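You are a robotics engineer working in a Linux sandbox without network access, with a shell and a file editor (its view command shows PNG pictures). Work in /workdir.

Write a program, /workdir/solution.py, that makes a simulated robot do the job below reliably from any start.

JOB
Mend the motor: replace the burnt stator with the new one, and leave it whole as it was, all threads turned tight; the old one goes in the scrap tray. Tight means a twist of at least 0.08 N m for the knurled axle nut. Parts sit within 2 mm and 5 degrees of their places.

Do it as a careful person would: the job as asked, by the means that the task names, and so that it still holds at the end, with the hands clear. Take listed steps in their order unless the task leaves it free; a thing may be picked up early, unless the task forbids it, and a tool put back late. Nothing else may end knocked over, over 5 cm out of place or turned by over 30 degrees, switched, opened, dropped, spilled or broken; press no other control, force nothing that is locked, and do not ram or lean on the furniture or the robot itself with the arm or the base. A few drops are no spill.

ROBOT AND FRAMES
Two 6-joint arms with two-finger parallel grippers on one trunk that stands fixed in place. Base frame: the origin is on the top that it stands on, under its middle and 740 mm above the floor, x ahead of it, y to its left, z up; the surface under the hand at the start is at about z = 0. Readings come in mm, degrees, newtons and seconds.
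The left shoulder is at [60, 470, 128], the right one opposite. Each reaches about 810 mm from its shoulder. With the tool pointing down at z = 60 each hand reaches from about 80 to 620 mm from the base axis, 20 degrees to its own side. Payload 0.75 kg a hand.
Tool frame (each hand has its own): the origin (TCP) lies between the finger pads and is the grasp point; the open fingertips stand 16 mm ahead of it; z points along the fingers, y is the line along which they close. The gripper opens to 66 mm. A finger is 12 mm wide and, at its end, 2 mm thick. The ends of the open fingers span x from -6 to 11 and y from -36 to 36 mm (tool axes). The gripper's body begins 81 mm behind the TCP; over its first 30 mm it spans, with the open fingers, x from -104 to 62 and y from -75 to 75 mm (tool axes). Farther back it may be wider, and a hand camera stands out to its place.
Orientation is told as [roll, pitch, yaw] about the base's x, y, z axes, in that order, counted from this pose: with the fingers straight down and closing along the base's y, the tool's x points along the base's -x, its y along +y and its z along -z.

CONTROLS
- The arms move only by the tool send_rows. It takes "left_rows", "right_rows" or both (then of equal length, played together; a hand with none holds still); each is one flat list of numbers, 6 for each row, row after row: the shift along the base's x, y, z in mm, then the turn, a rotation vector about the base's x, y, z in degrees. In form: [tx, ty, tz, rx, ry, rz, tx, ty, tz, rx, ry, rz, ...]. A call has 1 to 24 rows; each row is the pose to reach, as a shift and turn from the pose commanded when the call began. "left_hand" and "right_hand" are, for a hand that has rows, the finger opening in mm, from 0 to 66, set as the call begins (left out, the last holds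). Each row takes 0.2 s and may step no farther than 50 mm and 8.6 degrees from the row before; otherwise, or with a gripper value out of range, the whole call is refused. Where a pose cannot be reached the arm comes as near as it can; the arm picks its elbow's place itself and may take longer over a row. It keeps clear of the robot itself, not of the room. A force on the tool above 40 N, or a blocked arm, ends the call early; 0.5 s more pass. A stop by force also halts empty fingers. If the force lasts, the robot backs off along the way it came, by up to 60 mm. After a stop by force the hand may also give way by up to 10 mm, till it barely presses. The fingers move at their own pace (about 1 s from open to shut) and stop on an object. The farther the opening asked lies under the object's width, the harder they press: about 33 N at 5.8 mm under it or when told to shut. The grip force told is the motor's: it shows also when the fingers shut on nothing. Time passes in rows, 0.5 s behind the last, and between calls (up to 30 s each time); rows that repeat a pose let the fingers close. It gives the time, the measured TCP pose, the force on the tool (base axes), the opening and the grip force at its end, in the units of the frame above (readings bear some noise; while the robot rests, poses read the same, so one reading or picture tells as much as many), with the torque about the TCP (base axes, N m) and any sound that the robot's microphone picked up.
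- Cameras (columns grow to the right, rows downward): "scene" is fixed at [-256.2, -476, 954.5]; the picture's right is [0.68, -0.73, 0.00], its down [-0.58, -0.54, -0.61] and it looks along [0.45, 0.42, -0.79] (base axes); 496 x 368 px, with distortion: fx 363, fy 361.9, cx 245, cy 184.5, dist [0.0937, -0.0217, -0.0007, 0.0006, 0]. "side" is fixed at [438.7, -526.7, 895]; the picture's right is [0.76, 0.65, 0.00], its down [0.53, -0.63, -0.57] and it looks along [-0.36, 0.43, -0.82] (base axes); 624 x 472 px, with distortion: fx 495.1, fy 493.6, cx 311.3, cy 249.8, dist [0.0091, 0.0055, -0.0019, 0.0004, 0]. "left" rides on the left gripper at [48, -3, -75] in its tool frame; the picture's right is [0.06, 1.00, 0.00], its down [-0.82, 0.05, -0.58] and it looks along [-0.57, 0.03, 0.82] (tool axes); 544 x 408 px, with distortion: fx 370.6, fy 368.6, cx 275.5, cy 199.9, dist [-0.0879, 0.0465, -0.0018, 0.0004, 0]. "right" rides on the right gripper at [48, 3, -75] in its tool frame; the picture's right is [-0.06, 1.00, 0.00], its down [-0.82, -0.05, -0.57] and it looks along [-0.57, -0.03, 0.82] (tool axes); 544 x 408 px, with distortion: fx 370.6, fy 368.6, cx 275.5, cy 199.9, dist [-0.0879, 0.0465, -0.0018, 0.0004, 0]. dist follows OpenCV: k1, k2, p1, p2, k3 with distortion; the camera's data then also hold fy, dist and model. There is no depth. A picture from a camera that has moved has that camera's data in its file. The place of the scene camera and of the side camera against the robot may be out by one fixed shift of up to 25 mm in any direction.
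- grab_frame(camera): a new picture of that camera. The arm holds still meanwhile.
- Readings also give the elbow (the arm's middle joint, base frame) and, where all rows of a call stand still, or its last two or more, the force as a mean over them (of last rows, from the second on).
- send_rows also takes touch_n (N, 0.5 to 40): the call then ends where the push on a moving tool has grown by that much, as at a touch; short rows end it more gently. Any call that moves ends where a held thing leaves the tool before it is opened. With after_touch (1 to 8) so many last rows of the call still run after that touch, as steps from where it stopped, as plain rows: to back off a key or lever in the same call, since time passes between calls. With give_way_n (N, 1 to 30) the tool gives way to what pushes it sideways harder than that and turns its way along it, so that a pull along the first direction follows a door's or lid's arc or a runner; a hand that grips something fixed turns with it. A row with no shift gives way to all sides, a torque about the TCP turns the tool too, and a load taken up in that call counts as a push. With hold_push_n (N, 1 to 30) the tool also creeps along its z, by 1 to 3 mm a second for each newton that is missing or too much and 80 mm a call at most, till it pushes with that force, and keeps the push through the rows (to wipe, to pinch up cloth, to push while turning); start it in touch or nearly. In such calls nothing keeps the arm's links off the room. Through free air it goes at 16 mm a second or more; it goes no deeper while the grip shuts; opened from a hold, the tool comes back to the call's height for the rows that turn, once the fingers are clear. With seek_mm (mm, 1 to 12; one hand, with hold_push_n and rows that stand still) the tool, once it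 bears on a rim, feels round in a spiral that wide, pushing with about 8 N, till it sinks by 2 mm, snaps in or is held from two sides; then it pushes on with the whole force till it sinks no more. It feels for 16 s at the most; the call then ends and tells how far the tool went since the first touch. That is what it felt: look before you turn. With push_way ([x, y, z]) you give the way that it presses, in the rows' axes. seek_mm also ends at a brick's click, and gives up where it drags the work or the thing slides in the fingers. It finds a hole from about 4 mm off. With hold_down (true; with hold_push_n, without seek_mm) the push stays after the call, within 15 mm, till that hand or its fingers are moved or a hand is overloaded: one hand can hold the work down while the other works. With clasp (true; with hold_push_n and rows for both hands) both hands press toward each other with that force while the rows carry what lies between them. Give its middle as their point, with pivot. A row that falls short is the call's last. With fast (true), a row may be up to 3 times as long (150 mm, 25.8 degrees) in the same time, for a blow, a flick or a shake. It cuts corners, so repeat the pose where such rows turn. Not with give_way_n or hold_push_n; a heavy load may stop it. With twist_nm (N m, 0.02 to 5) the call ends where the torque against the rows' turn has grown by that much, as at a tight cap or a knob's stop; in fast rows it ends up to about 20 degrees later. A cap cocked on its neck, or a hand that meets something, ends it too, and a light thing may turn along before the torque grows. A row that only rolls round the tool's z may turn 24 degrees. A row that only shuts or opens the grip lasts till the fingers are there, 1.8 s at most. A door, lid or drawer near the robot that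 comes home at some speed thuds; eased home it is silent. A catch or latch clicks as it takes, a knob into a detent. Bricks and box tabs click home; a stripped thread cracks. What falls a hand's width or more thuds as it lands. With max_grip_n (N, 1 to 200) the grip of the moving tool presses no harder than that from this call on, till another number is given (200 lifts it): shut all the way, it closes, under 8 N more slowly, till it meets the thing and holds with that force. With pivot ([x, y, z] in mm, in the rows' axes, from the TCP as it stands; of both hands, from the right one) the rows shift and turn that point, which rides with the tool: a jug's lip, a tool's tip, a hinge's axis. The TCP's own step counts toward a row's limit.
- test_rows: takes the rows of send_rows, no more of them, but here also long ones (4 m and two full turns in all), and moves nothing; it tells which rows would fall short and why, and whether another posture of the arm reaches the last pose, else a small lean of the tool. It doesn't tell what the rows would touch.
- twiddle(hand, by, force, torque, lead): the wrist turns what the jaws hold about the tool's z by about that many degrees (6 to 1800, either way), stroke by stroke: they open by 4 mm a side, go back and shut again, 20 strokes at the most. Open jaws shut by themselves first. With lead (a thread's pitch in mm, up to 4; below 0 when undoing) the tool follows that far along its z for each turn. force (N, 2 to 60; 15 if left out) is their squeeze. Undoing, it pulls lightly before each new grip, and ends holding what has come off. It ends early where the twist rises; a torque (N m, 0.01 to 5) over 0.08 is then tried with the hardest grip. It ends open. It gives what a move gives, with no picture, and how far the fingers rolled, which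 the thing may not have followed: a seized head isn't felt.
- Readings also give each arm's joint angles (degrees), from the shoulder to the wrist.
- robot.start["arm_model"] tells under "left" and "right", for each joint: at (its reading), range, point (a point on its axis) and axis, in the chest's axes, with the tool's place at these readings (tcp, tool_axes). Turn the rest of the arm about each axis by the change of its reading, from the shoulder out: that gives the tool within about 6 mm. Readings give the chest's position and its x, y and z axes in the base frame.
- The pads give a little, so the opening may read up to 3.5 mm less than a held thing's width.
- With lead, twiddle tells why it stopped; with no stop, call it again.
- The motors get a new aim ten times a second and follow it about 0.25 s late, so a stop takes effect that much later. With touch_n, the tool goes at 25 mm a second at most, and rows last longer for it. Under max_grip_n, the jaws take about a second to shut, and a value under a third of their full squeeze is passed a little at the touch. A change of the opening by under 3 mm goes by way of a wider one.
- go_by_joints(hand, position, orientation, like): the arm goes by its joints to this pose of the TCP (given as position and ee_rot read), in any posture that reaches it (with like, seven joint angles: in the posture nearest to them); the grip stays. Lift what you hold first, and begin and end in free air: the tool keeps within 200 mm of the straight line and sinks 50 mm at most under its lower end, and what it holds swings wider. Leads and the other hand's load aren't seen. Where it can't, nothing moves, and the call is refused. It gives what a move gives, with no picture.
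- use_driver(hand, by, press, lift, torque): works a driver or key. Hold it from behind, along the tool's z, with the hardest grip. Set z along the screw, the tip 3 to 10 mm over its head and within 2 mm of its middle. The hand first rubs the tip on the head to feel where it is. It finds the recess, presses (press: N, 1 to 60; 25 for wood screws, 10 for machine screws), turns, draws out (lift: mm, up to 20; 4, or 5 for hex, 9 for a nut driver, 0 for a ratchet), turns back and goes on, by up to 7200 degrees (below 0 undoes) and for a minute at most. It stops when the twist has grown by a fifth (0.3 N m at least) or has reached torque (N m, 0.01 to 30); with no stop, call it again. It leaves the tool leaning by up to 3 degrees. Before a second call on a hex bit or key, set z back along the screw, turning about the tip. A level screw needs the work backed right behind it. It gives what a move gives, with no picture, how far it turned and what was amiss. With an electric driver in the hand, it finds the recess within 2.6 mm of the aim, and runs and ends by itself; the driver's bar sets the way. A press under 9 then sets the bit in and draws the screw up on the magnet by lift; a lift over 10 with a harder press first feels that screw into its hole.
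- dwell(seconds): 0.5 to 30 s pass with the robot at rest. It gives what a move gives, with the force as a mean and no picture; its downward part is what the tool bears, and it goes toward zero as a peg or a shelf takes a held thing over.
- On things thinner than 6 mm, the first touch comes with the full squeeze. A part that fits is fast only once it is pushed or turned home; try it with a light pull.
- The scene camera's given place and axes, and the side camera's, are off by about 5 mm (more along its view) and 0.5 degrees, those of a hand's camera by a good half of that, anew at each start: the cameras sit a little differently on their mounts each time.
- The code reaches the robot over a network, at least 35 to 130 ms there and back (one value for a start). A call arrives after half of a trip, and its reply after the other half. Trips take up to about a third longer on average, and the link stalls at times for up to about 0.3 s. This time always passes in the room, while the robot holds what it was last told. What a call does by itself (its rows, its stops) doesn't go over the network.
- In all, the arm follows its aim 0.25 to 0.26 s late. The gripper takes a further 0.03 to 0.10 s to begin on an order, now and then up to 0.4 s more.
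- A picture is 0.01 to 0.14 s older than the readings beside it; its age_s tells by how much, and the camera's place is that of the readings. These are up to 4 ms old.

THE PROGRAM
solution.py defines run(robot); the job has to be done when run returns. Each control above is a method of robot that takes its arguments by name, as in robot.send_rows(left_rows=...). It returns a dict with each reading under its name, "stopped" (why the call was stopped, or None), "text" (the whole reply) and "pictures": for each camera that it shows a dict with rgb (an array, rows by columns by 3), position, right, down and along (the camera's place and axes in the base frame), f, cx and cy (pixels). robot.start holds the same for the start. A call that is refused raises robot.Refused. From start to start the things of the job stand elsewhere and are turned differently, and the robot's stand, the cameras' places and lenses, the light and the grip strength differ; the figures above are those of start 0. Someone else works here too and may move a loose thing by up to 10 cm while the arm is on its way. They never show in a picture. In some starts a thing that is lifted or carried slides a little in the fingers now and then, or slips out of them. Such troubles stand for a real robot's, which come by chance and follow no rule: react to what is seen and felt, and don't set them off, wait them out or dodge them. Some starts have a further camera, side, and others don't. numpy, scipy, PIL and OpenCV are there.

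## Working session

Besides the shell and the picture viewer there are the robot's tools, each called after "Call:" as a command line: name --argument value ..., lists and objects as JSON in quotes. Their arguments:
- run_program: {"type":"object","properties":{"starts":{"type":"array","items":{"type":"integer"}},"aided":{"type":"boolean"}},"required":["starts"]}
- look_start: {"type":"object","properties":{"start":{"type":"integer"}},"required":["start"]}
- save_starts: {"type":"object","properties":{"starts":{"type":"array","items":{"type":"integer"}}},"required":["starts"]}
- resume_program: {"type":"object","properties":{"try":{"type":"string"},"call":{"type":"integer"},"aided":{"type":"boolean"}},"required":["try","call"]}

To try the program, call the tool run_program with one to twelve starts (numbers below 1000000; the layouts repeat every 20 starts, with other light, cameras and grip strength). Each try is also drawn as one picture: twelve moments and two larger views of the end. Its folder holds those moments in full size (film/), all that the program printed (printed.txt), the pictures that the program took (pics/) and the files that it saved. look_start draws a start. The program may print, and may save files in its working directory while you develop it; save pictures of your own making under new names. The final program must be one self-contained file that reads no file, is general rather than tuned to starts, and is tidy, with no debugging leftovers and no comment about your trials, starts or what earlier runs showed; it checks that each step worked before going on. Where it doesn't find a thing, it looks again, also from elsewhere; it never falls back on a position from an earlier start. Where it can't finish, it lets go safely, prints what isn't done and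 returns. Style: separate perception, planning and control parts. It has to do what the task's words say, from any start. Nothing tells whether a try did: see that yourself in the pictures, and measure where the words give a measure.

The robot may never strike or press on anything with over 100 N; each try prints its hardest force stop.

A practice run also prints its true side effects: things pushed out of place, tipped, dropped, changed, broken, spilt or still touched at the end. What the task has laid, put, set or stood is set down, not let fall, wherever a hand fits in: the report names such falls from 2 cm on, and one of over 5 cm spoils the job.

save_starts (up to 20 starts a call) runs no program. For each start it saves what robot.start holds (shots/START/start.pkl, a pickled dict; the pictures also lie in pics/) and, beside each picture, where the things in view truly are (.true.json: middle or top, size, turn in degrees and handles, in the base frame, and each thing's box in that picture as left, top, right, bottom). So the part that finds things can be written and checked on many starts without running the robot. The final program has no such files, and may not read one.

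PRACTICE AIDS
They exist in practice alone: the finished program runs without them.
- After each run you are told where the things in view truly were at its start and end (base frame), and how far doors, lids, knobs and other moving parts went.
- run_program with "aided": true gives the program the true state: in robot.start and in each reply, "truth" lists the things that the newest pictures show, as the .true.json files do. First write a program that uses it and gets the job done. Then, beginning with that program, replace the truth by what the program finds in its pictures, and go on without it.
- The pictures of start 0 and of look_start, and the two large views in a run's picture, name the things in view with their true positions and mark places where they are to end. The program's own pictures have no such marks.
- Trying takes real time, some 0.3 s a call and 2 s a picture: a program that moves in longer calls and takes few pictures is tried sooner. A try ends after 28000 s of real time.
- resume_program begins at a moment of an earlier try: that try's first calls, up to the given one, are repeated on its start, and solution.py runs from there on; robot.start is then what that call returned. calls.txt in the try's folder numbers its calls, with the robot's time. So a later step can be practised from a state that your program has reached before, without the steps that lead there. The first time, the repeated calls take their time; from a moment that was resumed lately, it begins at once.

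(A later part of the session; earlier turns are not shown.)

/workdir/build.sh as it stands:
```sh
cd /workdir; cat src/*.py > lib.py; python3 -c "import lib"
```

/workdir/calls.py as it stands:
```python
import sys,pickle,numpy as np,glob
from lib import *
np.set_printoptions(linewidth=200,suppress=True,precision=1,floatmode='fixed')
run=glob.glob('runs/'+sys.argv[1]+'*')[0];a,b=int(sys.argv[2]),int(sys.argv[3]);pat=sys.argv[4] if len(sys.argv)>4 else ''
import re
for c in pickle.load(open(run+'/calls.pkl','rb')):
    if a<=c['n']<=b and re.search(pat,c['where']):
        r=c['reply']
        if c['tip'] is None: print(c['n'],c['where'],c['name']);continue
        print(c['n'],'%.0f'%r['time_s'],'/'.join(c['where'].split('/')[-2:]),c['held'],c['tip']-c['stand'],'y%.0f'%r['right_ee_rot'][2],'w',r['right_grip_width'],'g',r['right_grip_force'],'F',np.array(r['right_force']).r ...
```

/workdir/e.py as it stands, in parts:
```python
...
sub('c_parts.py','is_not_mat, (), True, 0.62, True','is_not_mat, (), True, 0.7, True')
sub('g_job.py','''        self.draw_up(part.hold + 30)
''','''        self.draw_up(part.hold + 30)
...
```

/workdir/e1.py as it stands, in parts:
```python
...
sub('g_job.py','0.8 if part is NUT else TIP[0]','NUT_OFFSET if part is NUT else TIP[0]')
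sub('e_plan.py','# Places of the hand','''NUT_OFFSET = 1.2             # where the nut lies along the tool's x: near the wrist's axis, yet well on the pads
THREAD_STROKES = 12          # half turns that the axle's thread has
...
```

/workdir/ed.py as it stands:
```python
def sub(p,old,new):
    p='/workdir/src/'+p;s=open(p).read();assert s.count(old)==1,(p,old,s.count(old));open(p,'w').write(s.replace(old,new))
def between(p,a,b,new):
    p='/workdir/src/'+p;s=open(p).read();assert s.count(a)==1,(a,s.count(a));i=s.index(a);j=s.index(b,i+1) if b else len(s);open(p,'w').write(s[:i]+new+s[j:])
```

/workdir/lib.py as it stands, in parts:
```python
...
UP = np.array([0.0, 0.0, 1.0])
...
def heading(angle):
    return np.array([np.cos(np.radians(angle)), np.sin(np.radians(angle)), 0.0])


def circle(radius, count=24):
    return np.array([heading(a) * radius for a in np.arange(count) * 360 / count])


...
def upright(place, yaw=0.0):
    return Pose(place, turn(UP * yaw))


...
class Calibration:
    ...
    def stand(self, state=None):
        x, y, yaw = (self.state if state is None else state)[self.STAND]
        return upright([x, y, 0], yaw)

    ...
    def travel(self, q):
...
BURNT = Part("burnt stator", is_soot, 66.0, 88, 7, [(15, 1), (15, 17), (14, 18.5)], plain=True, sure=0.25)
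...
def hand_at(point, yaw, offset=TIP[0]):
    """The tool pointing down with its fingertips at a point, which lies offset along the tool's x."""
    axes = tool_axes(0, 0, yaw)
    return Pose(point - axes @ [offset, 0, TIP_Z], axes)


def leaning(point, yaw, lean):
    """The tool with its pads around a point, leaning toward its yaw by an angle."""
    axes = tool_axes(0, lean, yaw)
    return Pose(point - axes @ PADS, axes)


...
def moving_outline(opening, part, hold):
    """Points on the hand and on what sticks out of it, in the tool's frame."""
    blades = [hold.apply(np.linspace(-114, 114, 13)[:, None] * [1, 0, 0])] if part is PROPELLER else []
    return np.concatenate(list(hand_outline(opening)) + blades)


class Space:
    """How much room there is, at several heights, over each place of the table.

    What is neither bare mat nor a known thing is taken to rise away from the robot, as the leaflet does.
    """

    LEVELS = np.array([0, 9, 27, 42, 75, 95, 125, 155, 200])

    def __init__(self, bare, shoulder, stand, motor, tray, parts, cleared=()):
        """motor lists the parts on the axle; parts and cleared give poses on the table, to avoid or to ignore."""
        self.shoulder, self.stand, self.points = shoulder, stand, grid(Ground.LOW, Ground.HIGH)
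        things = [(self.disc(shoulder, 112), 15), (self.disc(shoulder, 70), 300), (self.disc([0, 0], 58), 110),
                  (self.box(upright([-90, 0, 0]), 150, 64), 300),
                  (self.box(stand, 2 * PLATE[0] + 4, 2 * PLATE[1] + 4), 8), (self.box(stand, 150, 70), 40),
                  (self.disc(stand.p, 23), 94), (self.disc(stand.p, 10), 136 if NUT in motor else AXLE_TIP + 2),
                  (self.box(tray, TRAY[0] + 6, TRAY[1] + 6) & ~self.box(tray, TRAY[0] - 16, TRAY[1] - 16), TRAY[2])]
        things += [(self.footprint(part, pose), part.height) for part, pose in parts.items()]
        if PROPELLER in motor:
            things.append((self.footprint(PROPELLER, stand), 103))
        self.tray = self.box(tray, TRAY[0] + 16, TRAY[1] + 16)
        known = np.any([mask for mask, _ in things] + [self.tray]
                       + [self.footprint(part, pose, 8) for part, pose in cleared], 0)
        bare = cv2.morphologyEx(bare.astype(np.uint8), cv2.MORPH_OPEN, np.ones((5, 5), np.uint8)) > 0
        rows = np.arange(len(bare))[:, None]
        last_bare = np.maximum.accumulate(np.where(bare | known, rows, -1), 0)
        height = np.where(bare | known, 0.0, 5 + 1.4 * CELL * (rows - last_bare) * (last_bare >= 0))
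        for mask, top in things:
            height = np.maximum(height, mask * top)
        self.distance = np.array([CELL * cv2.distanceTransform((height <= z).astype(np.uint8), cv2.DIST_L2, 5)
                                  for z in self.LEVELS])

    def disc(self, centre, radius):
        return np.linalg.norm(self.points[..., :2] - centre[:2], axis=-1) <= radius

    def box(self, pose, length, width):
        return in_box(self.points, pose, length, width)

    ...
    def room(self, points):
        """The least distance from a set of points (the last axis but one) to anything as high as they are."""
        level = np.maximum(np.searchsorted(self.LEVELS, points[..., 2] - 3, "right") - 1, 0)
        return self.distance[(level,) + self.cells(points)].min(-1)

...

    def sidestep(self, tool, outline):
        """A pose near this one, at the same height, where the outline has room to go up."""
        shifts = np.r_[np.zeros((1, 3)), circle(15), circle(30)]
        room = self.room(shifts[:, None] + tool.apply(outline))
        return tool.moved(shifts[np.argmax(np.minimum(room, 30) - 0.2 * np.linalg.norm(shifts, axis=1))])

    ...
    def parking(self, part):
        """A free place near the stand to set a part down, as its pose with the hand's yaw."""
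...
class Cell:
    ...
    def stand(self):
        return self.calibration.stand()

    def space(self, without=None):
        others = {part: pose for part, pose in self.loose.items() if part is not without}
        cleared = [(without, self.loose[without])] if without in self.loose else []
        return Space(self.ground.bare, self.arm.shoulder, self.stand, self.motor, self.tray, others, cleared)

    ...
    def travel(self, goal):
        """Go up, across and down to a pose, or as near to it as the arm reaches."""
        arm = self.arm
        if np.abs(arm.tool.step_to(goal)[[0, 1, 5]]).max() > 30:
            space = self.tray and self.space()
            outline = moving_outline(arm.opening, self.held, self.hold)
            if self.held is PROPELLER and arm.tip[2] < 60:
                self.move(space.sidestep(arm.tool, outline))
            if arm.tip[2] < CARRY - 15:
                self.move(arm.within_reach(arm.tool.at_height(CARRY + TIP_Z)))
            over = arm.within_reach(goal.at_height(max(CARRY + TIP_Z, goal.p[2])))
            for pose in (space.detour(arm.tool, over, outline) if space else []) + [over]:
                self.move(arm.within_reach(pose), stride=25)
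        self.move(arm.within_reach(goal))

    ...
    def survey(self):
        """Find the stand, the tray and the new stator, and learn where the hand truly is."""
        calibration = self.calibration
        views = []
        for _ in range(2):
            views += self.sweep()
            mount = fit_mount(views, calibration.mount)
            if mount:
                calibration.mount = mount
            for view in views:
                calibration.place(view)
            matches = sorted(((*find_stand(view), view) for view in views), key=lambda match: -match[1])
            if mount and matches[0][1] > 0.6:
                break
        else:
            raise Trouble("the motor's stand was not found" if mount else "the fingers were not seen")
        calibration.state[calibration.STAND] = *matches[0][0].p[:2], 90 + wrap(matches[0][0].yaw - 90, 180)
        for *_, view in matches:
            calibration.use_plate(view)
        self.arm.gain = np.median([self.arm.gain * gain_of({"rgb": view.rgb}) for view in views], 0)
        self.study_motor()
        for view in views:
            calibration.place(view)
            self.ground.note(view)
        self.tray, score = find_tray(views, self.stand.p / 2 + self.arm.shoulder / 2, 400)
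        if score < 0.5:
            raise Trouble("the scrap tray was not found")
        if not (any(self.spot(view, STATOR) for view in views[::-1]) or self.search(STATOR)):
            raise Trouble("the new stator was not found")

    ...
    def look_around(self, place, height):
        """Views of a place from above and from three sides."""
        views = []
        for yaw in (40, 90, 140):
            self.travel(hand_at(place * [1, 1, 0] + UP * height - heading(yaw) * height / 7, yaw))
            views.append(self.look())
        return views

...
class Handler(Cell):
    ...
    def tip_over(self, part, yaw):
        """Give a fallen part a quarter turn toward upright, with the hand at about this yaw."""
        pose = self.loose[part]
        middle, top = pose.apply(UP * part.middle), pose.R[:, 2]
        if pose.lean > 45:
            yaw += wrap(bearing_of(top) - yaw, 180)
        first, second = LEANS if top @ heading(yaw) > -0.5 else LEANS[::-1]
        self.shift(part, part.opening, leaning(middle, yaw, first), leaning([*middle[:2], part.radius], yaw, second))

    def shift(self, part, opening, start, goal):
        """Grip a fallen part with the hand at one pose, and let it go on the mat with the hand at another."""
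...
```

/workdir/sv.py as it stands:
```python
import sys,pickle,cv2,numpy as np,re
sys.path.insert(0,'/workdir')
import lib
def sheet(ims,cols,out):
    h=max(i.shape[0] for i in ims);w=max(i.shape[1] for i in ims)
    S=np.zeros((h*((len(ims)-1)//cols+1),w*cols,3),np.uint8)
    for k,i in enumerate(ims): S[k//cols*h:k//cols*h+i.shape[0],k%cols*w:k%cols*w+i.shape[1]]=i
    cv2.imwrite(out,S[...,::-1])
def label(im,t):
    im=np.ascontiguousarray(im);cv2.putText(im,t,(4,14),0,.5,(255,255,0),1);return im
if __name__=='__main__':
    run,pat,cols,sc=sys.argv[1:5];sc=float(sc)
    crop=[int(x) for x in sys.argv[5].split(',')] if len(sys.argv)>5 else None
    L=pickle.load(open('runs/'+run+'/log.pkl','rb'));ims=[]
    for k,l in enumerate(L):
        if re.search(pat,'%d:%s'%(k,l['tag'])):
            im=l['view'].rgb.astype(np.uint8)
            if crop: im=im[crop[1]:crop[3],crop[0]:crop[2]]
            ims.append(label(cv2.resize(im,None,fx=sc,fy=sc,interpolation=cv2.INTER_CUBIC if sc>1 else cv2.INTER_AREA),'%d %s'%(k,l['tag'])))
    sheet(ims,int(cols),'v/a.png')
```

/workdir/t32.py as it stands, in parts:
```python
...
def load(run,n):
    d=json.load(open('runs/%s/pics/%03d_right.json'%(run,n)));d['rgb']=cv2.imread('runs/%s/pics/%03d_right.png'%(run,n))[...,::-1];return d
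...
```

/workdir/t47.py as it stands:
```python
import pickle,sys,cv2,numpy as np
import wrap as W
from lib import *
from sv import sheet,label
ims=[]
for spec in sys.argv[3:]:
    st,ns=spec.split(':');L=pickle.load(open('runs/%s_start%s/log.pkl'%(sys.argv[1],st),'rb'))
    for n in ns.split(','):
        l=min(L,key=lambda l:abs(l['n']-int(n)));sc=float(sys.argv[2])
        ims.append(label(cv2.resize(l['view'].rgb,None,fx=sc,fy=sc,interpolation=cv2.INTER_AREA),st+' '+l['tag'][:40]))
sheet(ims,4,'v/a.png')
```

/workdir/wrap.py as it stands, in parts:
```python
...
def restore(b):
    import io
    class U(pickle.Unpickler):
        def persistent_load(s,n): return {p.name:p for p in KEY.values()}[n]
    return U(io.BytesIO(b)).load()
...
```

Call:
run_program --starts '[1,3,5,6,7,10]' --aided true

```text
start 1: the program ran to its end; ended at 725 s after 531 calls; force stops 0; side effects: none; picture: runs/035_start1/film.png
truly, at the start (base frame, mm): new stator middle [75.0, -188.0, 10.0], turned 140.0 degrees; purple motor bell middle [108.0, -20.0, 80.0], turned -90.0 degrees; long white propeller middle [108.0, -20.0, 98.0], turned -90.0 degrees; red thrust bearing middle [108.0, -20.0, 107.0], turned -90.0 degrees; knurled axle nut middle [108.0, -20.0, 124.0], turned -90.0 degrees; scrap tray top [169.0, -174.0, 4.0], turned 94.0 degrees; duct tape middle [483.0, 410.0, 24.0], turned -60.0 degrees; scrap tray middle [169.0, -174.0, 12.0], turned 94.0 degrees; leaflet middle [408.0, -33.0, 133.0], turned -96.0 degrees; ruler middle [513.0, -430.0, 2.0], turned -84.0 degrees
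truly, at the end (base frame, mm): new stator middle [75.0, -188.0, 10.0], turned 140.0 degrees; purple motor bell middle [108.0, -20.0, 80.0], turned -90.0 degrees; long white propeller middle [133.0, -245.0, 24.0], turned -79.0 degrees; red thrust bearing middle [254.0, -77.0, 4.0], turned -91.0 degrees; knurled axle nut middle [234.0, -23.0, 12.0], turned -77.0 degrees; burnt stator middle [108.0, -20.0, 76.0], turned -90.0 degrees; scrap tray top [169.0, -174.0, 4.0], turned 94.0 degrees; scrap tray middle [169.0, -174.0, 12.0], turned 94.0 degrees; leaflet middle [408.0, -33.0, 133.0], turned -96.0 degrees; duct tape middle [483.0, 410.0, 24.0], turned -60.0 degrees
  ! 129 205 park/grip  heard: thud
DROP axle nut 0 lean -42 at [ 61. -13.] n 130
injected
  exam n164 tilt 90 true (90, [289.0, -35.0, 9.0]) err [-2. -2. -0.]
  exam n200 tilt 90 true (90, [258.0, -333.0, 9.0]) err [-7.  2. -0.]
  exam n232 tilt 0 true (0, [249.0, -335.0, 12.0]) err [-5.  1.  0.]
  ! 283 410 park/move  heard: thud
DROP thrust bearing 0 lean 0 at [161. -99.] n 283
injected
  exam n298 tilt 0 true (0, [229.0, -95.0, 4.0]) err [-1. -2.  0.]
  ! 347 483 park/move  heard: thud
DROP propeller 0 lean 0 at [  48. -268.] n 347
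injected
the propeller is not in the fingers
the propeller is not in the fingers
the propeller was not made out
the propeller is not in the fingers
the propeller is not in the fingers
stopped: the propeller keeps getting away
not done: take the motor apart; scrap the burnt stator; fit the new stator; put the motor together; tighten the axle nut
nut {'centre': [234.0, -23.0, 12.0], 'yaw': -77.0, 'tilt': 0}
END n531 t725 pics 96 cpu 47

start 3: the program ran to its end; ended at 581 s after 422 calls; force stops 0; side effects: none; picture: runs/035_start3/film.png
truly, at the start (base frame, mm): new stator middle [138.0, -145.0, 10.0], turned 45.0 degrees; purple motor bell middle [158.0, 30.0, 80.0], turned -90.0 degrees; long white propeller middle [158.0, 30.0, 98.0], turned -90.0 degrees; red thrust bearing middle [158.0, 30.0, 107.0], turned -90.0 degrees; knurled axle nut middle [158.0, 30.0, 124.0], turned -90.0 degrees; scrap tray top [247.0, -308.0, 4.0], turned -56.0 degrees; duct tape middle [533.0, 460.0, 24.0], turned -60.0 degrees; scrap tray middle [247.0, -308.0, 12.0], turned -56.0 degrees; ruler middle [563.0, -380.0, 2.0], turned -84.0 degrees
truly, at the end (base frame, mm): new stator middle [138.0, -145.0, 10.0], turned 45.0 degrees; purple motor bell middle [158.0, 30.0, 80.0], turned -98.0 degrees; long white propeller middle [158.0, 30.0, 98.0], turned -131.0 degrees; red thrust bearing middle [183.0, -36.0, 26.0], turned -90.0 degrees; knurled axle nut middle [159.0, -227.0, 12.0], turned -14.0 degrees; scrap tray top [247.0, -308.0, 4.0], turned -56.0 degrees; scrap tray middle [247.0, -308.0, 12.0], turned -56.0 degrees; duct tape middle [533.0, 460.0, 24.0], turned -60.0 degrees; leaflet middle [390.0, 65.0, 133.0], turned -97.0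 degrees; ruler middle [563.0, -380.0, 2.0], turned -84.0 degrees
  ! 157 236 park/move  heard: thud
DROP thrust bearing 0 lean 0 at [  42. -112.] n 157
injected
  exam n190 tilt 0 true (0, [183.0, -36.0, 26.0]) err [  1.   3. -16.]
the thrust bearing was not made out
  exam n250 tilt 0 true (0, [183.0, -36.0, 26.0]) err [  1.   2. -16.]
the fingers did not get down around the thrust bearing
  exam n291 tilt 0 true (0, [183.0, -36.0, 26.0]) err [  1.   3. -16.]
the thrust bearing was not made out
  exam n351 tilt 0 true (0, [183.0, -36.0, 26.0]) err [  1.   3. -16.]
the fingers did not get down around the thrust bearing
  exam n392 tilt 0 true (0, [183.0, -36.0, 26.0]) err [  1.   2. -16.]
the thrust bearing was not made out
stopped: the thrust bearing keeps getting away
not done: take the motor apart; scrap the burnt stator; fit the new stator; put the motor together; tighten the axle nut
nut {'centre': [159.0, -227.0, 12.0], 'yaw': -14.0, 'tilt': 0}
END n422 t581 pics 89 cpu 31

start 5: the program ran to its end; ended at 1326 s after 1018 calls; force stops 0; side effects: none; picture: runs/035_start5/film.png
truly, at the start (base frame, mm): new stator middle [40.0, -192.0, 10.0], turned -11.0 degrees; purple motor bell middle [158.0, 30.0, 80.0], turned -90.0 degrees; long white propeller middle [158.0, 30.0, 98.0], turned -90.0 degrees; red thrust bearing middle [158.0, 30.0, 107.0], turned -90.0 degrees; knurled axle nut middle [158.0, 30.0, 124.0], turned -90.0 degrees; scrap tray top [188.0, -180.0, 4.0], turned -15.0 degrees; duct tape middle [533.0, 460.0, 24.0], turned -60.0 degrees; scrap tray middle [188.0, -180.0, 12.0], turned -15.0 degrees
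truly, at the end (base frame, mm): new stator middle [158.0, 30.0, 76.0], turned -11.0 degrees; purple motor bell middle [158.0, 30.0, 80.0], turned 16.0 degrees; long white propeller middle [158.0, 30.0, 98.0], turned -90.0 degrees; red thrust bearing middle [158.0, 30.0, 107.0], turned -58.0 degrees; knurled axle nut middle [158.0, 30.0, 124.0], turned 105.0 degrees; burnt stator middle [187.0, -178.0, 14.0], turned -90.0 degrees; scrap tray top [189.0, -178.0, 4.0], turned -15.0 degrees; scrap tray middle [189.0, -178.0, 12.0], turned -15.0 degrees; leaflet middle [474.0, 34.0, 133.0], turned -83.0 degrees; duct tape middle [533.0, 460.0, 24.0], turned -60.0 degrees
  ! 125 198 park/grip  heard: thud
DROP axle nut 0 lean 42 at [ -53. -228.] n 126
injected
  exam n159 tilt 90 true (90, [-13.0, -245.0, 9.0]) err [ 2.  2. -0.]
  exam n191 tilt 90 true (90, [271.0, -322.0, 9.0]) err [ 0.  1. -0.]
  exam n222 tilt 0 true (0, [277.0, -329.0, 12.0]) err [-0.  3.  0.]
  ! 271 394 park/grip  heard: thud
DROP thrust bearing 0 lean -54 at [ 110. -238.] n 272
injected
  exam n287 tilt 0 true (180, [382.0, -227.0, 4.0]) err [-1.  3.  0.]
  ! 370 513 park/grip  heard: thud
DROP bell 0 lean 44 at [  -7. -242.] n 371
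injected
  exam n406 tilt 90 true (90, [93.0, 71.0, 19.0]) err [-3. -0. -1.]
  ! 417 580 recover/stand_up/shift/travel/move/move bell stopped in row 7 (right hand): the held thing left the tool; the commanded pose is now the measured one
the bell is not in the fingers
  exam n443 tilt 0 true (0, [68.0, -5.0, 13.0]) err [1. 1. 0.]
the fingers did not get down around the bell
  exam n481 tilt 0 true (0, [68.0, -5.0, 13.0]) err [1. 1. 0.]
  exam n516 tilt 0 true (0, [421.0, -363.0, 13.0]) err [-2.  4.  0.]
  ! 797 1007 put_on/grip  heard: thud
DROP axle nut 1 lean -56 at [ -51. -196.] n 798
injected
  exam n825 tilt 90 true (90, [-20.0, -241.0, 9.0]) err [ 2.  2. -0.]
  exam n860 tilt 90 true (90, [353.0, -331.0, 9.0]) err [-2.  3. -0.]
  exam n890 tilt 0 true (0, [343.0, -325.0, 12.0]) err [-1.  3.  0.]
twist on the axle nut: 0.17 N m
nut {'centre': [158.0, 30.0, 124.0], 'yaw': 105.0, 'tilt': 0}
END n1018 t1326 pics 154 cpu 55

start 6: the program ran to its end; ended at 729 s after 557 calls; force stops 4, the hardest at 48 N; side effects: none; picture: runs/035_start6/film.png
truly, at the start (base frame, mm): new stator middle [171.0, -188.0, 10.0], turned 124.0 degrees; purple motor bell middle [158.0, -20.0, 80.0], turned -90.0 degrees; long white propeller middle [158.0, -20.0, 98.0], turned -90.0 degrees; red thrust bearing middle [158.0, -20.0, 107.0], turned -90.0 degrees; knurled axle nut middle [158.0, -20.0, 124.0], turned -90.0 degrees; scrap tray top [183.0, -320.0, 4.0], turned -92.0 degrees; duct tape middle [533.0, 410.0, 24.0], turned -60.0 degrees; scrap tray middle [183.0, -320.0, 12.0], turned -92.0 degrees; ruler middle [563.0, -430.0, 2.0], turned -84.0 degrees
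truly, at the end (base frame, mm): new stator middle [171.0, -188.0, 10.0], turned 123.0 degrees; purple motor bell middle [84.0, -161.0, 13.0], turned -138.0 degrees; long white propeller middle [278.0, -249.0, 5.0], turned -80.0 degrees; red thrust bearing middle [380.0, -359.0, 4.0], turned -84.0 degrees; knurled axle nut middle [76.0, -232.0, 12.0], turned 90.0 degrees; burnt stator middle [492.0, -320.0, 15.0], turned 20.0 degrees; scrap tray top [183.0, -322.0, 4.0], turned -92.0 degrees; ruler middle [563.0, -430.0, 2.0], turned -84.0 degrees; duct tape middle [533.0, 410.0, 24.0], turned -60.0 degrees
  ! 124 187 park/move  heard: thud
DROP axle nut 0 lean 0 at [  78. -148.] n 124
injected
  exam n157 tilt 0 true (0, [213.0, -123.0, 12.0]) err [-1. -1.  0.]
the axle nut was not made out
  exam n215 tilt 0 true (0, [213.0, -123.0, 12.0]) err [-1. -1.  0.]
  exam n252 tilt 0 true (0, [350.0, -340.0, 12.0]) err [-5.  2.  0.]
  ! 298 403 park/move  heard: thud
DROP thrust bearing 0 lean 0 at [  91. -152.] n 298
injected
  exam n313 tilt 0 true (0, [229.0, -131.0, 4.0]) err [-1. -0.  0.]
  ! 395 514 take_off/draw_up/rise/move bell stopped in row 14 (right hand): the held thing left the tool; the commanded pose is now the measured one
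the bell is not in the fingers
  ! 444 576 scrap/grip  heard: thud
DROP burnt stator 0 lean -53 at [  18. -102.] n 445
injected
  exam n478 tilt 90 true (90, [185.0, -245.0, 15.0]) err [-2.  1.  0.]
  exam n521 tilt 90 true (90, [485.0, -386.0, 15.0]) err [-4. -2. -0.]
the burnt stator is not in the fingers
  ! 539 704 recover/examine/look_around/travel/move/move  stopped in row 8 (right hand): the force on the tool passed its limit at 40 N (the readings are from after the
  exam n551 tilt 0 true (90, [492.0, -320.0, 15.0]) err [-3. -1. -6.]
  ! 552 722 pick_up/approach/travel/move/move  stopped in row 20 (right hand): the force on the tool passed its limit at 40 N (the readings are from after th
  ! 553 724 pick_up/approach/travel/move/move  stopped in row 2 (right hand): the force on the tool passed its limit at 48 N (the readings are from after the
  ! 554 725 pick_up/approach/travel/move/move  stopped in row 2 (right hand): the force on the tool passed its limit at 42 N (the readings are from after the
stopped: the arm is held up (stopped in row 2 (right hand): the force on the tool passed its limit at 42 N (the readings are from after the stop); the commanded pose is now the measured one)
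not done: scrap the burnt stator; fit the new stator; put the motor together; tighten the axle nut
nut {'centre': [76.0, -232.0, 12.0], 'yaw': 90.0, 'tilt': 0}
END n557 t729 pics 97 cpu 39

start 7: the program ran to its end; ended at 741 s after 542 calls; force stops 0; side effects: mend burnt on the floor; mend burnt was dropped, not set down; picture: runs/035_start7/film.png
truly, at the start (base frame, mm): new stator middle [173.0, -133.0, 10.0], turned -32.0 degrees; purple motor bell middle [158.0, -20.0, 80.0], turned -90.0 degrees; long white propeller middle [158.0, -20.0, 98.0], turned -90.0 degrees; red thrust bearing middle [158.0, -20.0, 107.0], turned -90.0 degrees; knurled axle nut middle [158.0, -20.0, 124.0], turned -90.0 degrees; scrap tray top [145.0, -246.0, 4.0], turned -44.0 degrees; scrap tray middle [145.0, -246.0, 12.0], turned -44.0 degrees; duct tape middle [533.0, 410.0, 24.0], turned -60.0 degrees; leaflet middle [385.0, -28.0, 133.0], turned -83.0 degrees
truly, at the end (base frame, mm): new stator middle [176.0, -135.0, 10.0], turned -27.0 degrees; purple motor bell middle [245.0, -168.0, 13.0], turned -157.0 degrees; long white propeller middle [246.0, -334.0, 5.0], turned -129.0 degrees; red thrust bearing middle [47.0, -202.0, 4.0], turned 3.0 degrees; knurled axle nut middle [219.0, -340.0, 12.0], turned 96.0 degrees; scrap tray top [147.0, -247.0, 4.0], turned -44.0 degrees; scrap tray middle [147.0, -247.0, 12.0], turned -44.0 degrees; leaflet middle [386.0, -28.0, 133.0], turned -83.0 degrees; duct tape middle [533.0, 410.0, 24.0], turned -60.0 degrees
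  ! 124 205 park/grip  heard: thud
DROP axle nut 0 lean 47 at [  41. -233.] n 125
injected
  exam n140 tilt 0 true (0, [19.0, -253.0, 12.0]) err [1. 1. 1.]
  ! 189 286 park/move  heard: thud
DROP thrust bearing 0 lean 0 at [ -64. -137.] n 189
injected
  exam n204 tilt 0 true (0, [112.0, -117.0, 4.0]) err [-1.  1.  0.]
  ! 287 412 park/grip  heard: thud
DROP bell 0 lean 47 at [ 125. -220.] n 288
injected
  exam n323 tilt 90 true (90, [289.0, -146.0, 19.0]) err [-1. -0. -1.]
  exam n359 tilt 90 true (90, [328.0, -342.0, 19.0]) err [-3.  3. -1.]
  exam n393 tilt 0 true (0, [325.0, -338.0, 13.0]) err [-2.  2.  0.]
  ! 442 625 scrap/grip  heard: thud
  ! 443 628 scrap/move/move  heard: thud
DROP burnt stator 0 lean -63 at [  -4. -109.] n 443
injected
  exam n477 tilt 0 true None err None
the burnt stator was not made out
  exam n538 tilt 0 true None err None
stopped: a pose is out of reach
not done: scrap the burnt stator; fit the new stator; put the motor together; tighten the axle nut
nut {'centre': [219.0, -340.0, 12.0], 'yaw': 96.0, 'tilt': 0}
END n542 t741 pics 98 cpu 34

start 10: the program ran to its end; ended at 1132 s after 913 calls; force stops 0; side effects: mend burnt was dropped, not set down; picture: runs/035_start10/film.png
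truly, at the start (base frame, mm): new stator middle [277.0, 12.0, 10.0], turned 103.0 degrees; purple motor bell middle [158.0, 30.0, 80.0], turned -90.0 degrees; long white propeller middle [158.0, 30.0, 98.0], turned -90.0 degrees; red thrust bearing middle [158.0, 30.0, 107.0], turned -90.0 degrees; knurled axle nut middle [158.0, 30.0, 124.0], turned -90.0 degrees; burnt stator middle [158.0, 30.0, 76.0], turned -90.0 degrees; scrap tray top [195.0, -175.0, 4.0], turned -98.0 degrees; leaflet middle [430.0, 83.0, 133.0], turned -91.0 degrees; scrap tray middle [195.0, -175.0, 12.0], turned -98.0 degrees; ruler middle [563.0, -380.0, 2.0], turned -84.0 degrees
truly, at the end (base frame, mm): new stator middle [158.0, 30.0, 76.0], turned -90.0 degrees; purple motor bell middle [158.0, 30.0, 80.0], turned -22.0 degrees; long white propeller middle [158.0, 30.0, 98.0], turned -90.0 degrees; red thrust bearing middle [158.0, 30.0, 107.0], turned -74.0 degrees; knurled axle nut middle [158.0, 30.0, 124.0], turned -13.0 degrees; burnt stator middle [192.0, -179.0, 14.0], turned -128.0 degrees; scrap tray top [193.0, -177.0, 4.0], turned -96.0 degrees; scrap tray middle [193.0, -177.0, 12.0], turned -96.0 degrees; leaflet middle [432.0, 84.0, 133.0], turned -90.0 degrees; duct tape middle [533.0, 460.0, 24.0], turned -60.0 degrees
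  ! 220 297 park/grip  heard: thud
DROP bell 0 lean 42 at [  81. -183.] n 221
injected
  exam n254 tilt 90 true (90, [448.0, -291.0, 19.0]) err [-5.  2. -1.]
  exam n290 tilt 90 true (90, [336.0, -330.0, 19.0]) err [-6.  2. -1.]
  exam n325 tilt 0 true (0, [338.0, -336.0, 13.0]) err [-7.  3.  0.]
  ! 374 485 scrap/grip  heard: thud
DROP burnt stator 0 lean 47 at [  46. -172.] n 375
injected
  exam n390 tilt 0 true (0, [79.0, -157.0, 10.0]) err [-1.  1. -1.]
DROP new stator 1 lean -51 at [34. -4.] n 443
injected
  exam n476 tilt 90 true (90, [261.0, -126.0, 15.0]) err [-2. -1.  0.]
  exam n510 tilt 90 true (90, [410.0, -315.0, 15.0]) err [-4.  3.  0.]
  exam n548 tilt 0 true (0, [414.0, -321.0, 10.0]) err [-5.  3. -1.]
  ! 709 867 put_on/grip  heard: thud
DROP thrust bearing 1 lean 51 at [ 122. -166.] n 710
injected
  exam n725 tilt 0 true (180, [266.0, -154.0, 4.0]) err [-3. -0.  0.]
twist on the axle nut: 0.19 N m
nut {'centre': [158.0, 30.0, 124.0], 'yaw': -13.0, 'tilt': 0}
END n913 t1132 pics 130 cpu 45
```

```bash
cd /workdir && python3 calls.py 035_start6 515 557 | cut -c1-220 | awk 'NR%2==1 || /stop/' | head -40; python3 t47.py 035 0.75 6:515,518,521,537,541,545,548,551
```

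```text
515 670 move/move  [ 324.7 -390.2  175.4] y90 w 65.6 g 0.2 F [-8  0 -2] T -0.01 
517 recover/stand_up/examine/look_around/look/look grab_frame
519 674 move/move  [ 343.8 -380.6  173.8] y140 w 65.6 g 0.0 F [16  3  4] T 0.01 
521 recover/stand_up/examine/look_around/look/look grab_frame
523 681 move/move  [ 322.8 -368.4  169.5] y71 w 43.9 g 0.1 F [-16  -7  -5] T 0.13 
525 684 glide/move  [ 320.2 -370.5   25.9] y70 w 43.9 g 0.0 F [-1 -1  2] T -0.02 
527 686 lower/creep  [ 323.2 -368.5   17.0] y70 w 43.9 g 0.0 F [-9 -4  3] T -0.11 
529 688 lower/creep  [ 322.5 -368.9   14.1] y70 w 43.9 g 0.1 F [-6 -2  3] T -0.04 
531 690 close_on/grip  [ 322.6 -368.8    9.8] y70 w 0.0 g 24.3 F [6 2 0] T -0.01 
533 694 sweep/grip  [ 322.1 -368.2    9.6] y70 w 65.9 g 0.1 F [ 0  0 -1] T -0.01 
535 699 move/move  [ 325.3 -401.8  255.0] y90 w 65.9 g 0.0 F [ 2  1 -5] T -0.05 
537 recover/search/sweep/look grab_frame
539 704 move/move  [ 375.7 -387.1  258.7] y43 w 65.9 g 0.1 F [14  0 13] T 0.15 stopped in row 8 (right hand): the force on the tool passed its limit at 40 N (the readings are from after the stop); the commanded pose is n
541 707 move/move  [ 310.7 -312.5  172.6] y39 w 65.9 g 0.1 F [15  5  4] T 0.02 
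543 recover/examine/look_around/look/look grab_frame
545 711 move/move  [ 328.4 -323.7  172.5] y90 w 65.9 g 0.0 F [ 6  1 -2] T -0.09 
547 recover/examine/look_around/look/look grab_frame
549 716 move/move  [ 349.6 -314.8  174.9] y140 w 65.9 g 0.0 F [-15  -5  -6] T 0.01 
551 recover/examine/look_around/look/look grab_frame
552 722 move/move  [ 374.7 -372.1  177.8] y24 w 65.9 g 0.1 F [4 0 7] T -0.03 stopped in row 20 (right hand): the force on the tool passed its limit at 40 N (the readings are from after the stop); the commanded pose is no
553 724 move/move  [ 374.2 -370.4  178.0] y23 w 65.9 g 0.0 F [3 0 6] T 0.02 stopped in row 2 (right hand): the force on the tool passed its limit at 48 N (the readings are from after the stop); the commanded pose is now 
554 725 move/move  [ 374.0 -369.4  177.9] y23 w 65.9 g 0.1 F [3 0 7] T 0.02 stopped in row 2 (right hand): the force on the tool passed its limit at 42 N (the readings are from after the stop); the commanded pose is now 
555 726 withdraw/grip  [ 374.0 -369.4  177.8] y23 w 65.9 g 0.1 F [5 1 4] T 0.02 
557 look grab_frame
```

View /workdir/v/a.png

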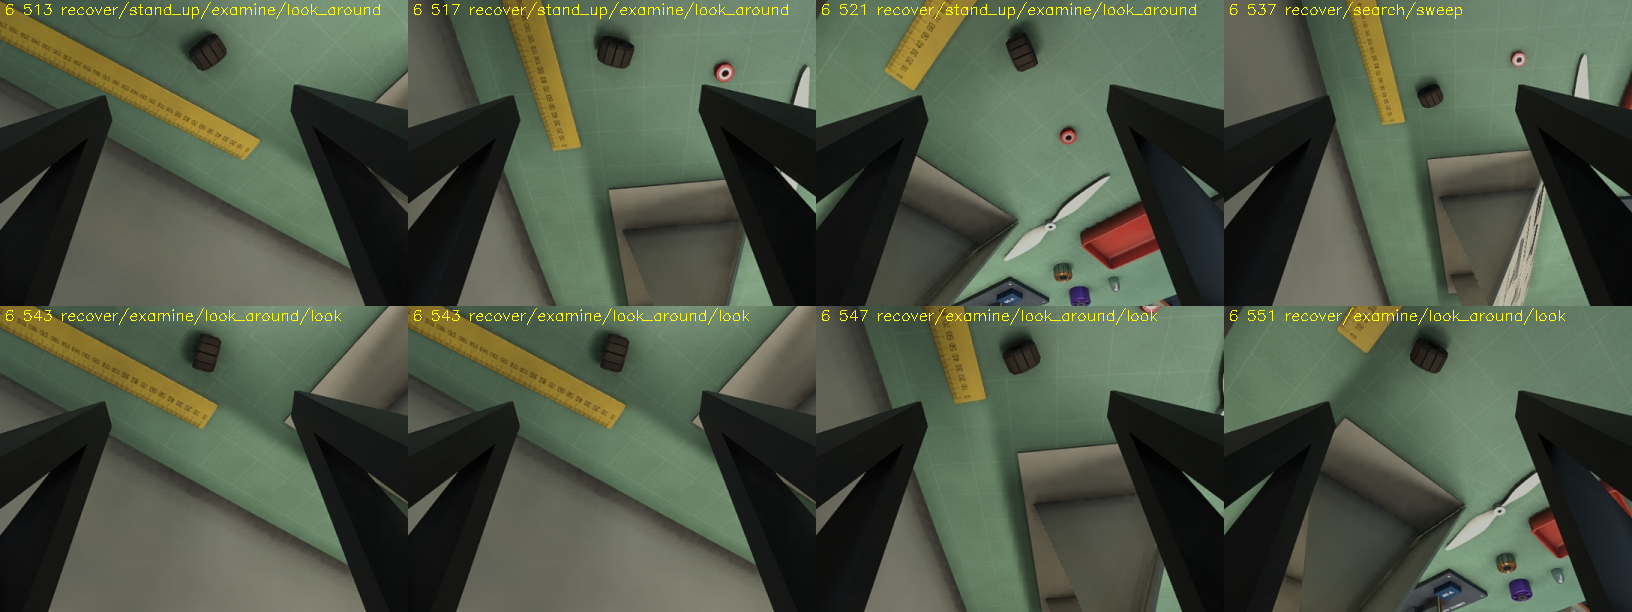

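```bash
cd /workdir && ls shots | head -30 | tr '\n' ' '; ls shots/6/pics runs/035_start6/film; python3 - <<'E'
import cv2,glob,numpy as np
a=cv2.imread('shots/6/pics/000_scene.png');f=sorted(glob.glob('runs/035_start6/film/*'))
b=cv2.imread(f[-1]);b=cv2.resize(b,None,fx=736/b.shape[0],fy=736/b.shape[0])
cv2.imwrite('v/a.png',np.hstack([cv2.resize(a,None,fx=736/a.shape[0],fy=736/a.shape[0]),b]))
E
```

```text
0 1 10 11 12 13 14 15 16 17 18 19 2 3 4 5 6 7 8 9 runs/035_start6/film:
00_0s.png
01_38s.png
02_61s.png
03_95s.png
04_137s.png
05_174s.png
06_244s.png
07_307s.png
08_428s.png
09_585s.png
10_649s.png
11_729s.png

shots/6/pics:
000_left.json
000_left.png
000_left.true.json
000_right.json
000_right.png
000_right.true.json
000_scene.json
000_scene.png
000_scene.true.json
000_side.json
000_side.png
000_side.true.json
```

View /workdir/v/a.png

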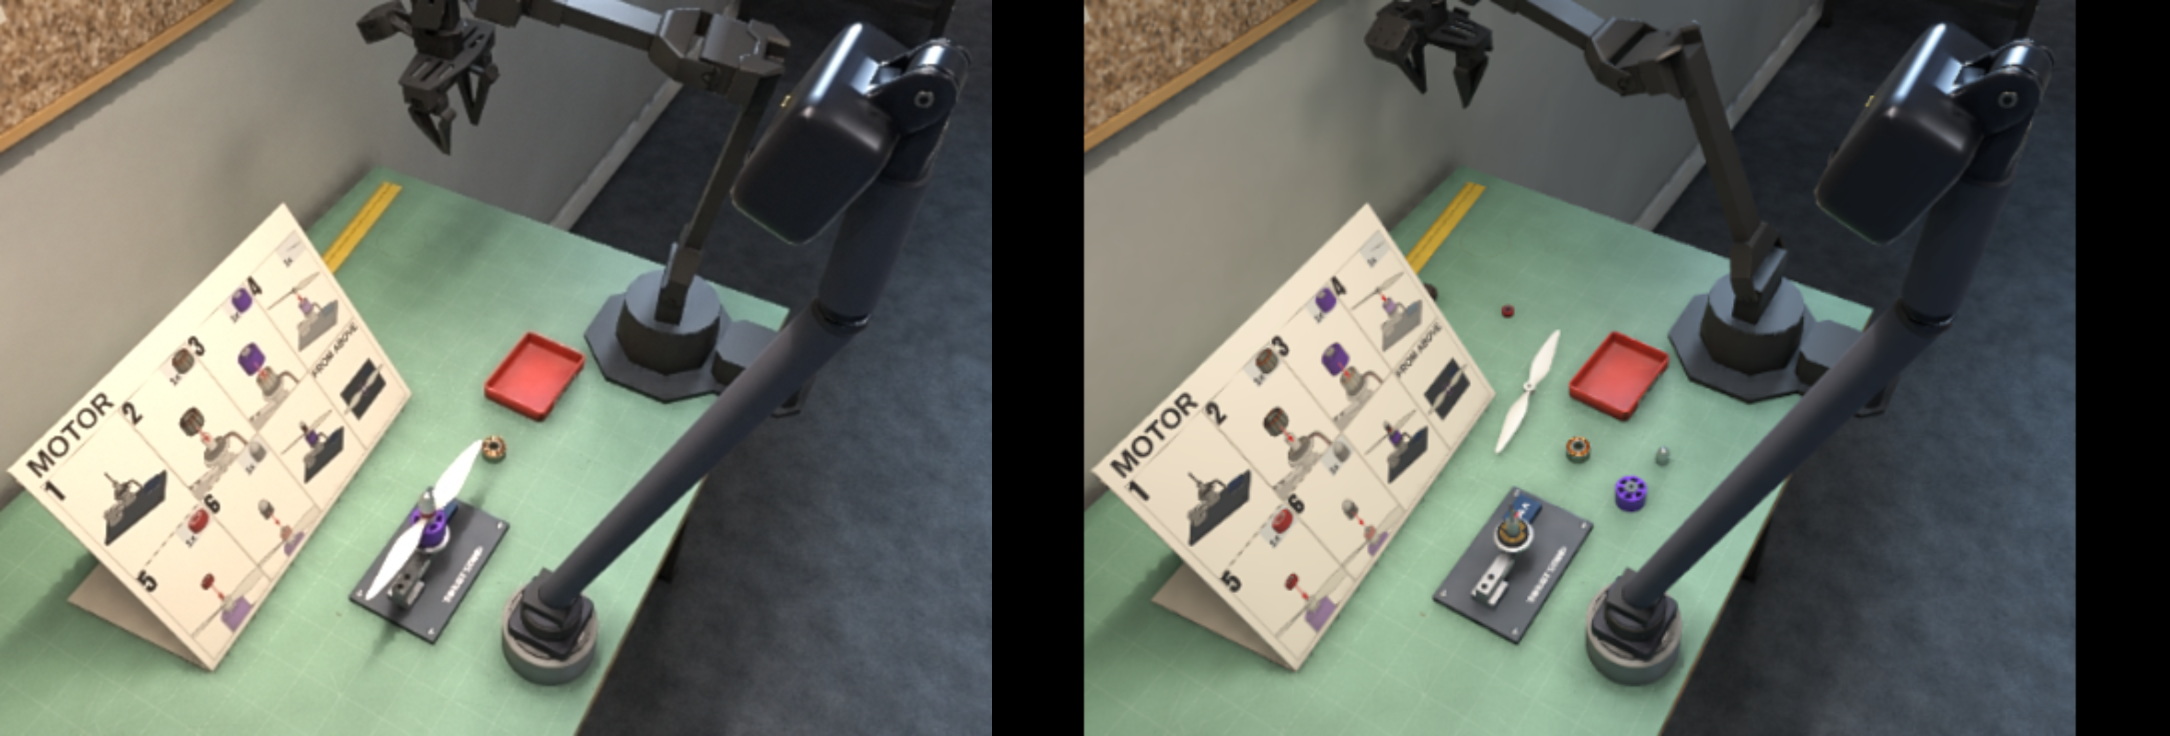

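```bash
cd /workdir && python3 - <<'E'
from ed import *
sub('e_plan.py','''        bare = cv2.morphologyEx(bare.astype(np.uint8), cv2.MORPH_OPEN, np.ones((5, 5), np.uint8)) > 0
''','')
sub('e_plan.py','''        things = [(self.disc(shoulder, 112), 15), (self.disc(shoulder, 70), 300), (self.disc([0, 0], 58), 110),
                  (self.box(upright([-90, 0, 0]), 150, 64), 300),
''','''        bare = cv2.morphologyEx(bare.astype(np.uint8), cv2.MORPH_OPEN, np.ones((5, 5), np.uint8)) > 0
        wall = self.points[..., 0] >= self.points[bare, 0].max()
        things = [(self.disc(shoulder, 112), 15), (self.disc(shoulder, 70), 300), (self.disc([0, 0], 58), 110),
                  (self.box(upright([-90, 0, 0]), 150, 64), 300), (wall, 300),
''')
sub('e_plan.py','''    What is neither bare mat nor a known thing is taken to rise away from the robot, as the leaflet does.
''','''    What is neither bare mat nor a known thing is taken to rise away from the robot, as the leaflet does.
    Where the mat ends ahead of the robot, there is taken to be a wall.
''')
sub('e_plan.py','''    def sidestep(self, tool, outline):
        """A pose near this one, at the same height, where the outline has room to go up."""
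        shifts = np.r_[np.zeros((1, 3)), circle(15), circle(30)]
''','''    def sidestep(self, tool, outline, reach):
        """A pose within reach of this one, at the same height, where the outline has room."""
        shifts = np.r_[np.zeros((1, 3)), circle(reach / 2), circle(reach)]
''')
sub('g_job.py','space.sidestep(arm.tool, outline))','space.sidestep(arm.tool, outline, 30))')
sub('g_job.py','''        views = []
        for yaw in (40, 90, 140):
            self.travel(hand_at(place * [1, 1, 0] + UP * height - heading(yaw) * height / 7, yaw))
''','''        views, outline = [], moving_outline(self.arm.opening, self.held, self.hold)
        for yaw in (40, 90, 140):
            goal = hand_at(place * [1, 1, 0] + UP * height - heading(yaw) * height / 7, yaw)
            self.travel(self.space().sidestep(goal, outline, 70))
''')
sub('g_job.py','"""Views of a place from above and from three sides."""','"""Views of a place from a height, with the hand turned three ways."""')
sub('g_job.py','self.shift(part, part.opening, leaning(middle, yaw, first), leaning([*middle[:2], part.radius], yaw, second))',
 'self.shift(part, part.opening + 12, leaning(middle, yaw, first), leaning([*middle[:2], part.radius], yaw, second))')
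E
sh build.sh
cat > t50.py <<'E'
# parking/yaw choices with and without the wall, from logged states
import pickle,glob,numpy as np,sys,importlib.util
import wrap as W
from lib import *
import lib
spec=importlib.util.spec_from_file_location('old','bak/lib_07.py');old=importlib.util.module_from_spec(spec);spec.loader.exec_module(old)
OP={p.name:p for p in (old.NUT,old.BEARING,old.PROPELLER,old.BELL,old.BURNT,old.STATOR)}
for run in sorted(glob.glob('runs/02[89]*')):
    if not glob.glob(run+'/states.pkl'): continue
    S=pickle.load(open(run+'/states.pkl','rb'));row=[]
    for n in sorted(S):
        j=W.restore(S[n])
        if j.held and j.held is not BURNT and BURNT in j.motor and j.held not in j.motor:
            a=j.space().parking(j.held)
            b=old.Space(j.ground,j.arm.shoulder,j.stand,[OP[p.name] for p in j.motor],j.tray,{OP[p.name]:v for p,v in j.loose.items()}).parking(OP[j.held.name])
            row.append('%d%s'%(a.p[0],'' if np.linalg.norm(a.p-b.p)<1 else '(was %d)'%b.p[0]))
    bare=cv2.morphologyEx(j.ground.bare.astype(np.uint8), cv2.MORPH_OPEN, np.ones((5, 5), np.uint8)) > 0
    print(run[5:],'stand %.0f wall %.0f'%(j.stand.p[0],j.ground.points[bare,0].max()),row)
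E
python3 t50.py
```

```text
028_start74 stand 153 wall 597 ['237', '237', '246', '102']
028_start78 stand 155 wall 597 ['219', '219', '246', '390']
028_start81 stand 112 wall 579 ['237', '264', '192', '228']
028_start82 stand 107 wall 579 ['228', '228', '264', '219']
029_start84 stand 146 wall 597 ['66', '282', '282', '120']
029_start85 stand 158 wall 597 ['282', '282', '309', '147']
029_start86 stand 147 wall 597 ['75', '75', '57', '237']
029_start87 stand 162 wall 597 ['264', '273', '273', '66']
029_start88 stand 158 wall 597 ['111', '201', '219', '318']
029_start89 stand 160 wall 597 ['246', '246', '246', '30']
029_start90 stand 160 wall 597 ['282', '66', '75', '291']
029_start91 stand 112 wall 585 ['228', '237', '264', '228']
029_start92 stand 112 wall 585 []
029_start93 stand 162 wall 597 ['282', '282', '102', '66']
029_start94 stand 152 wall 597 ['237', '237', '237', '93']
029_start98 stand 155 wall 597 ['273', '255', '264', '426']
```

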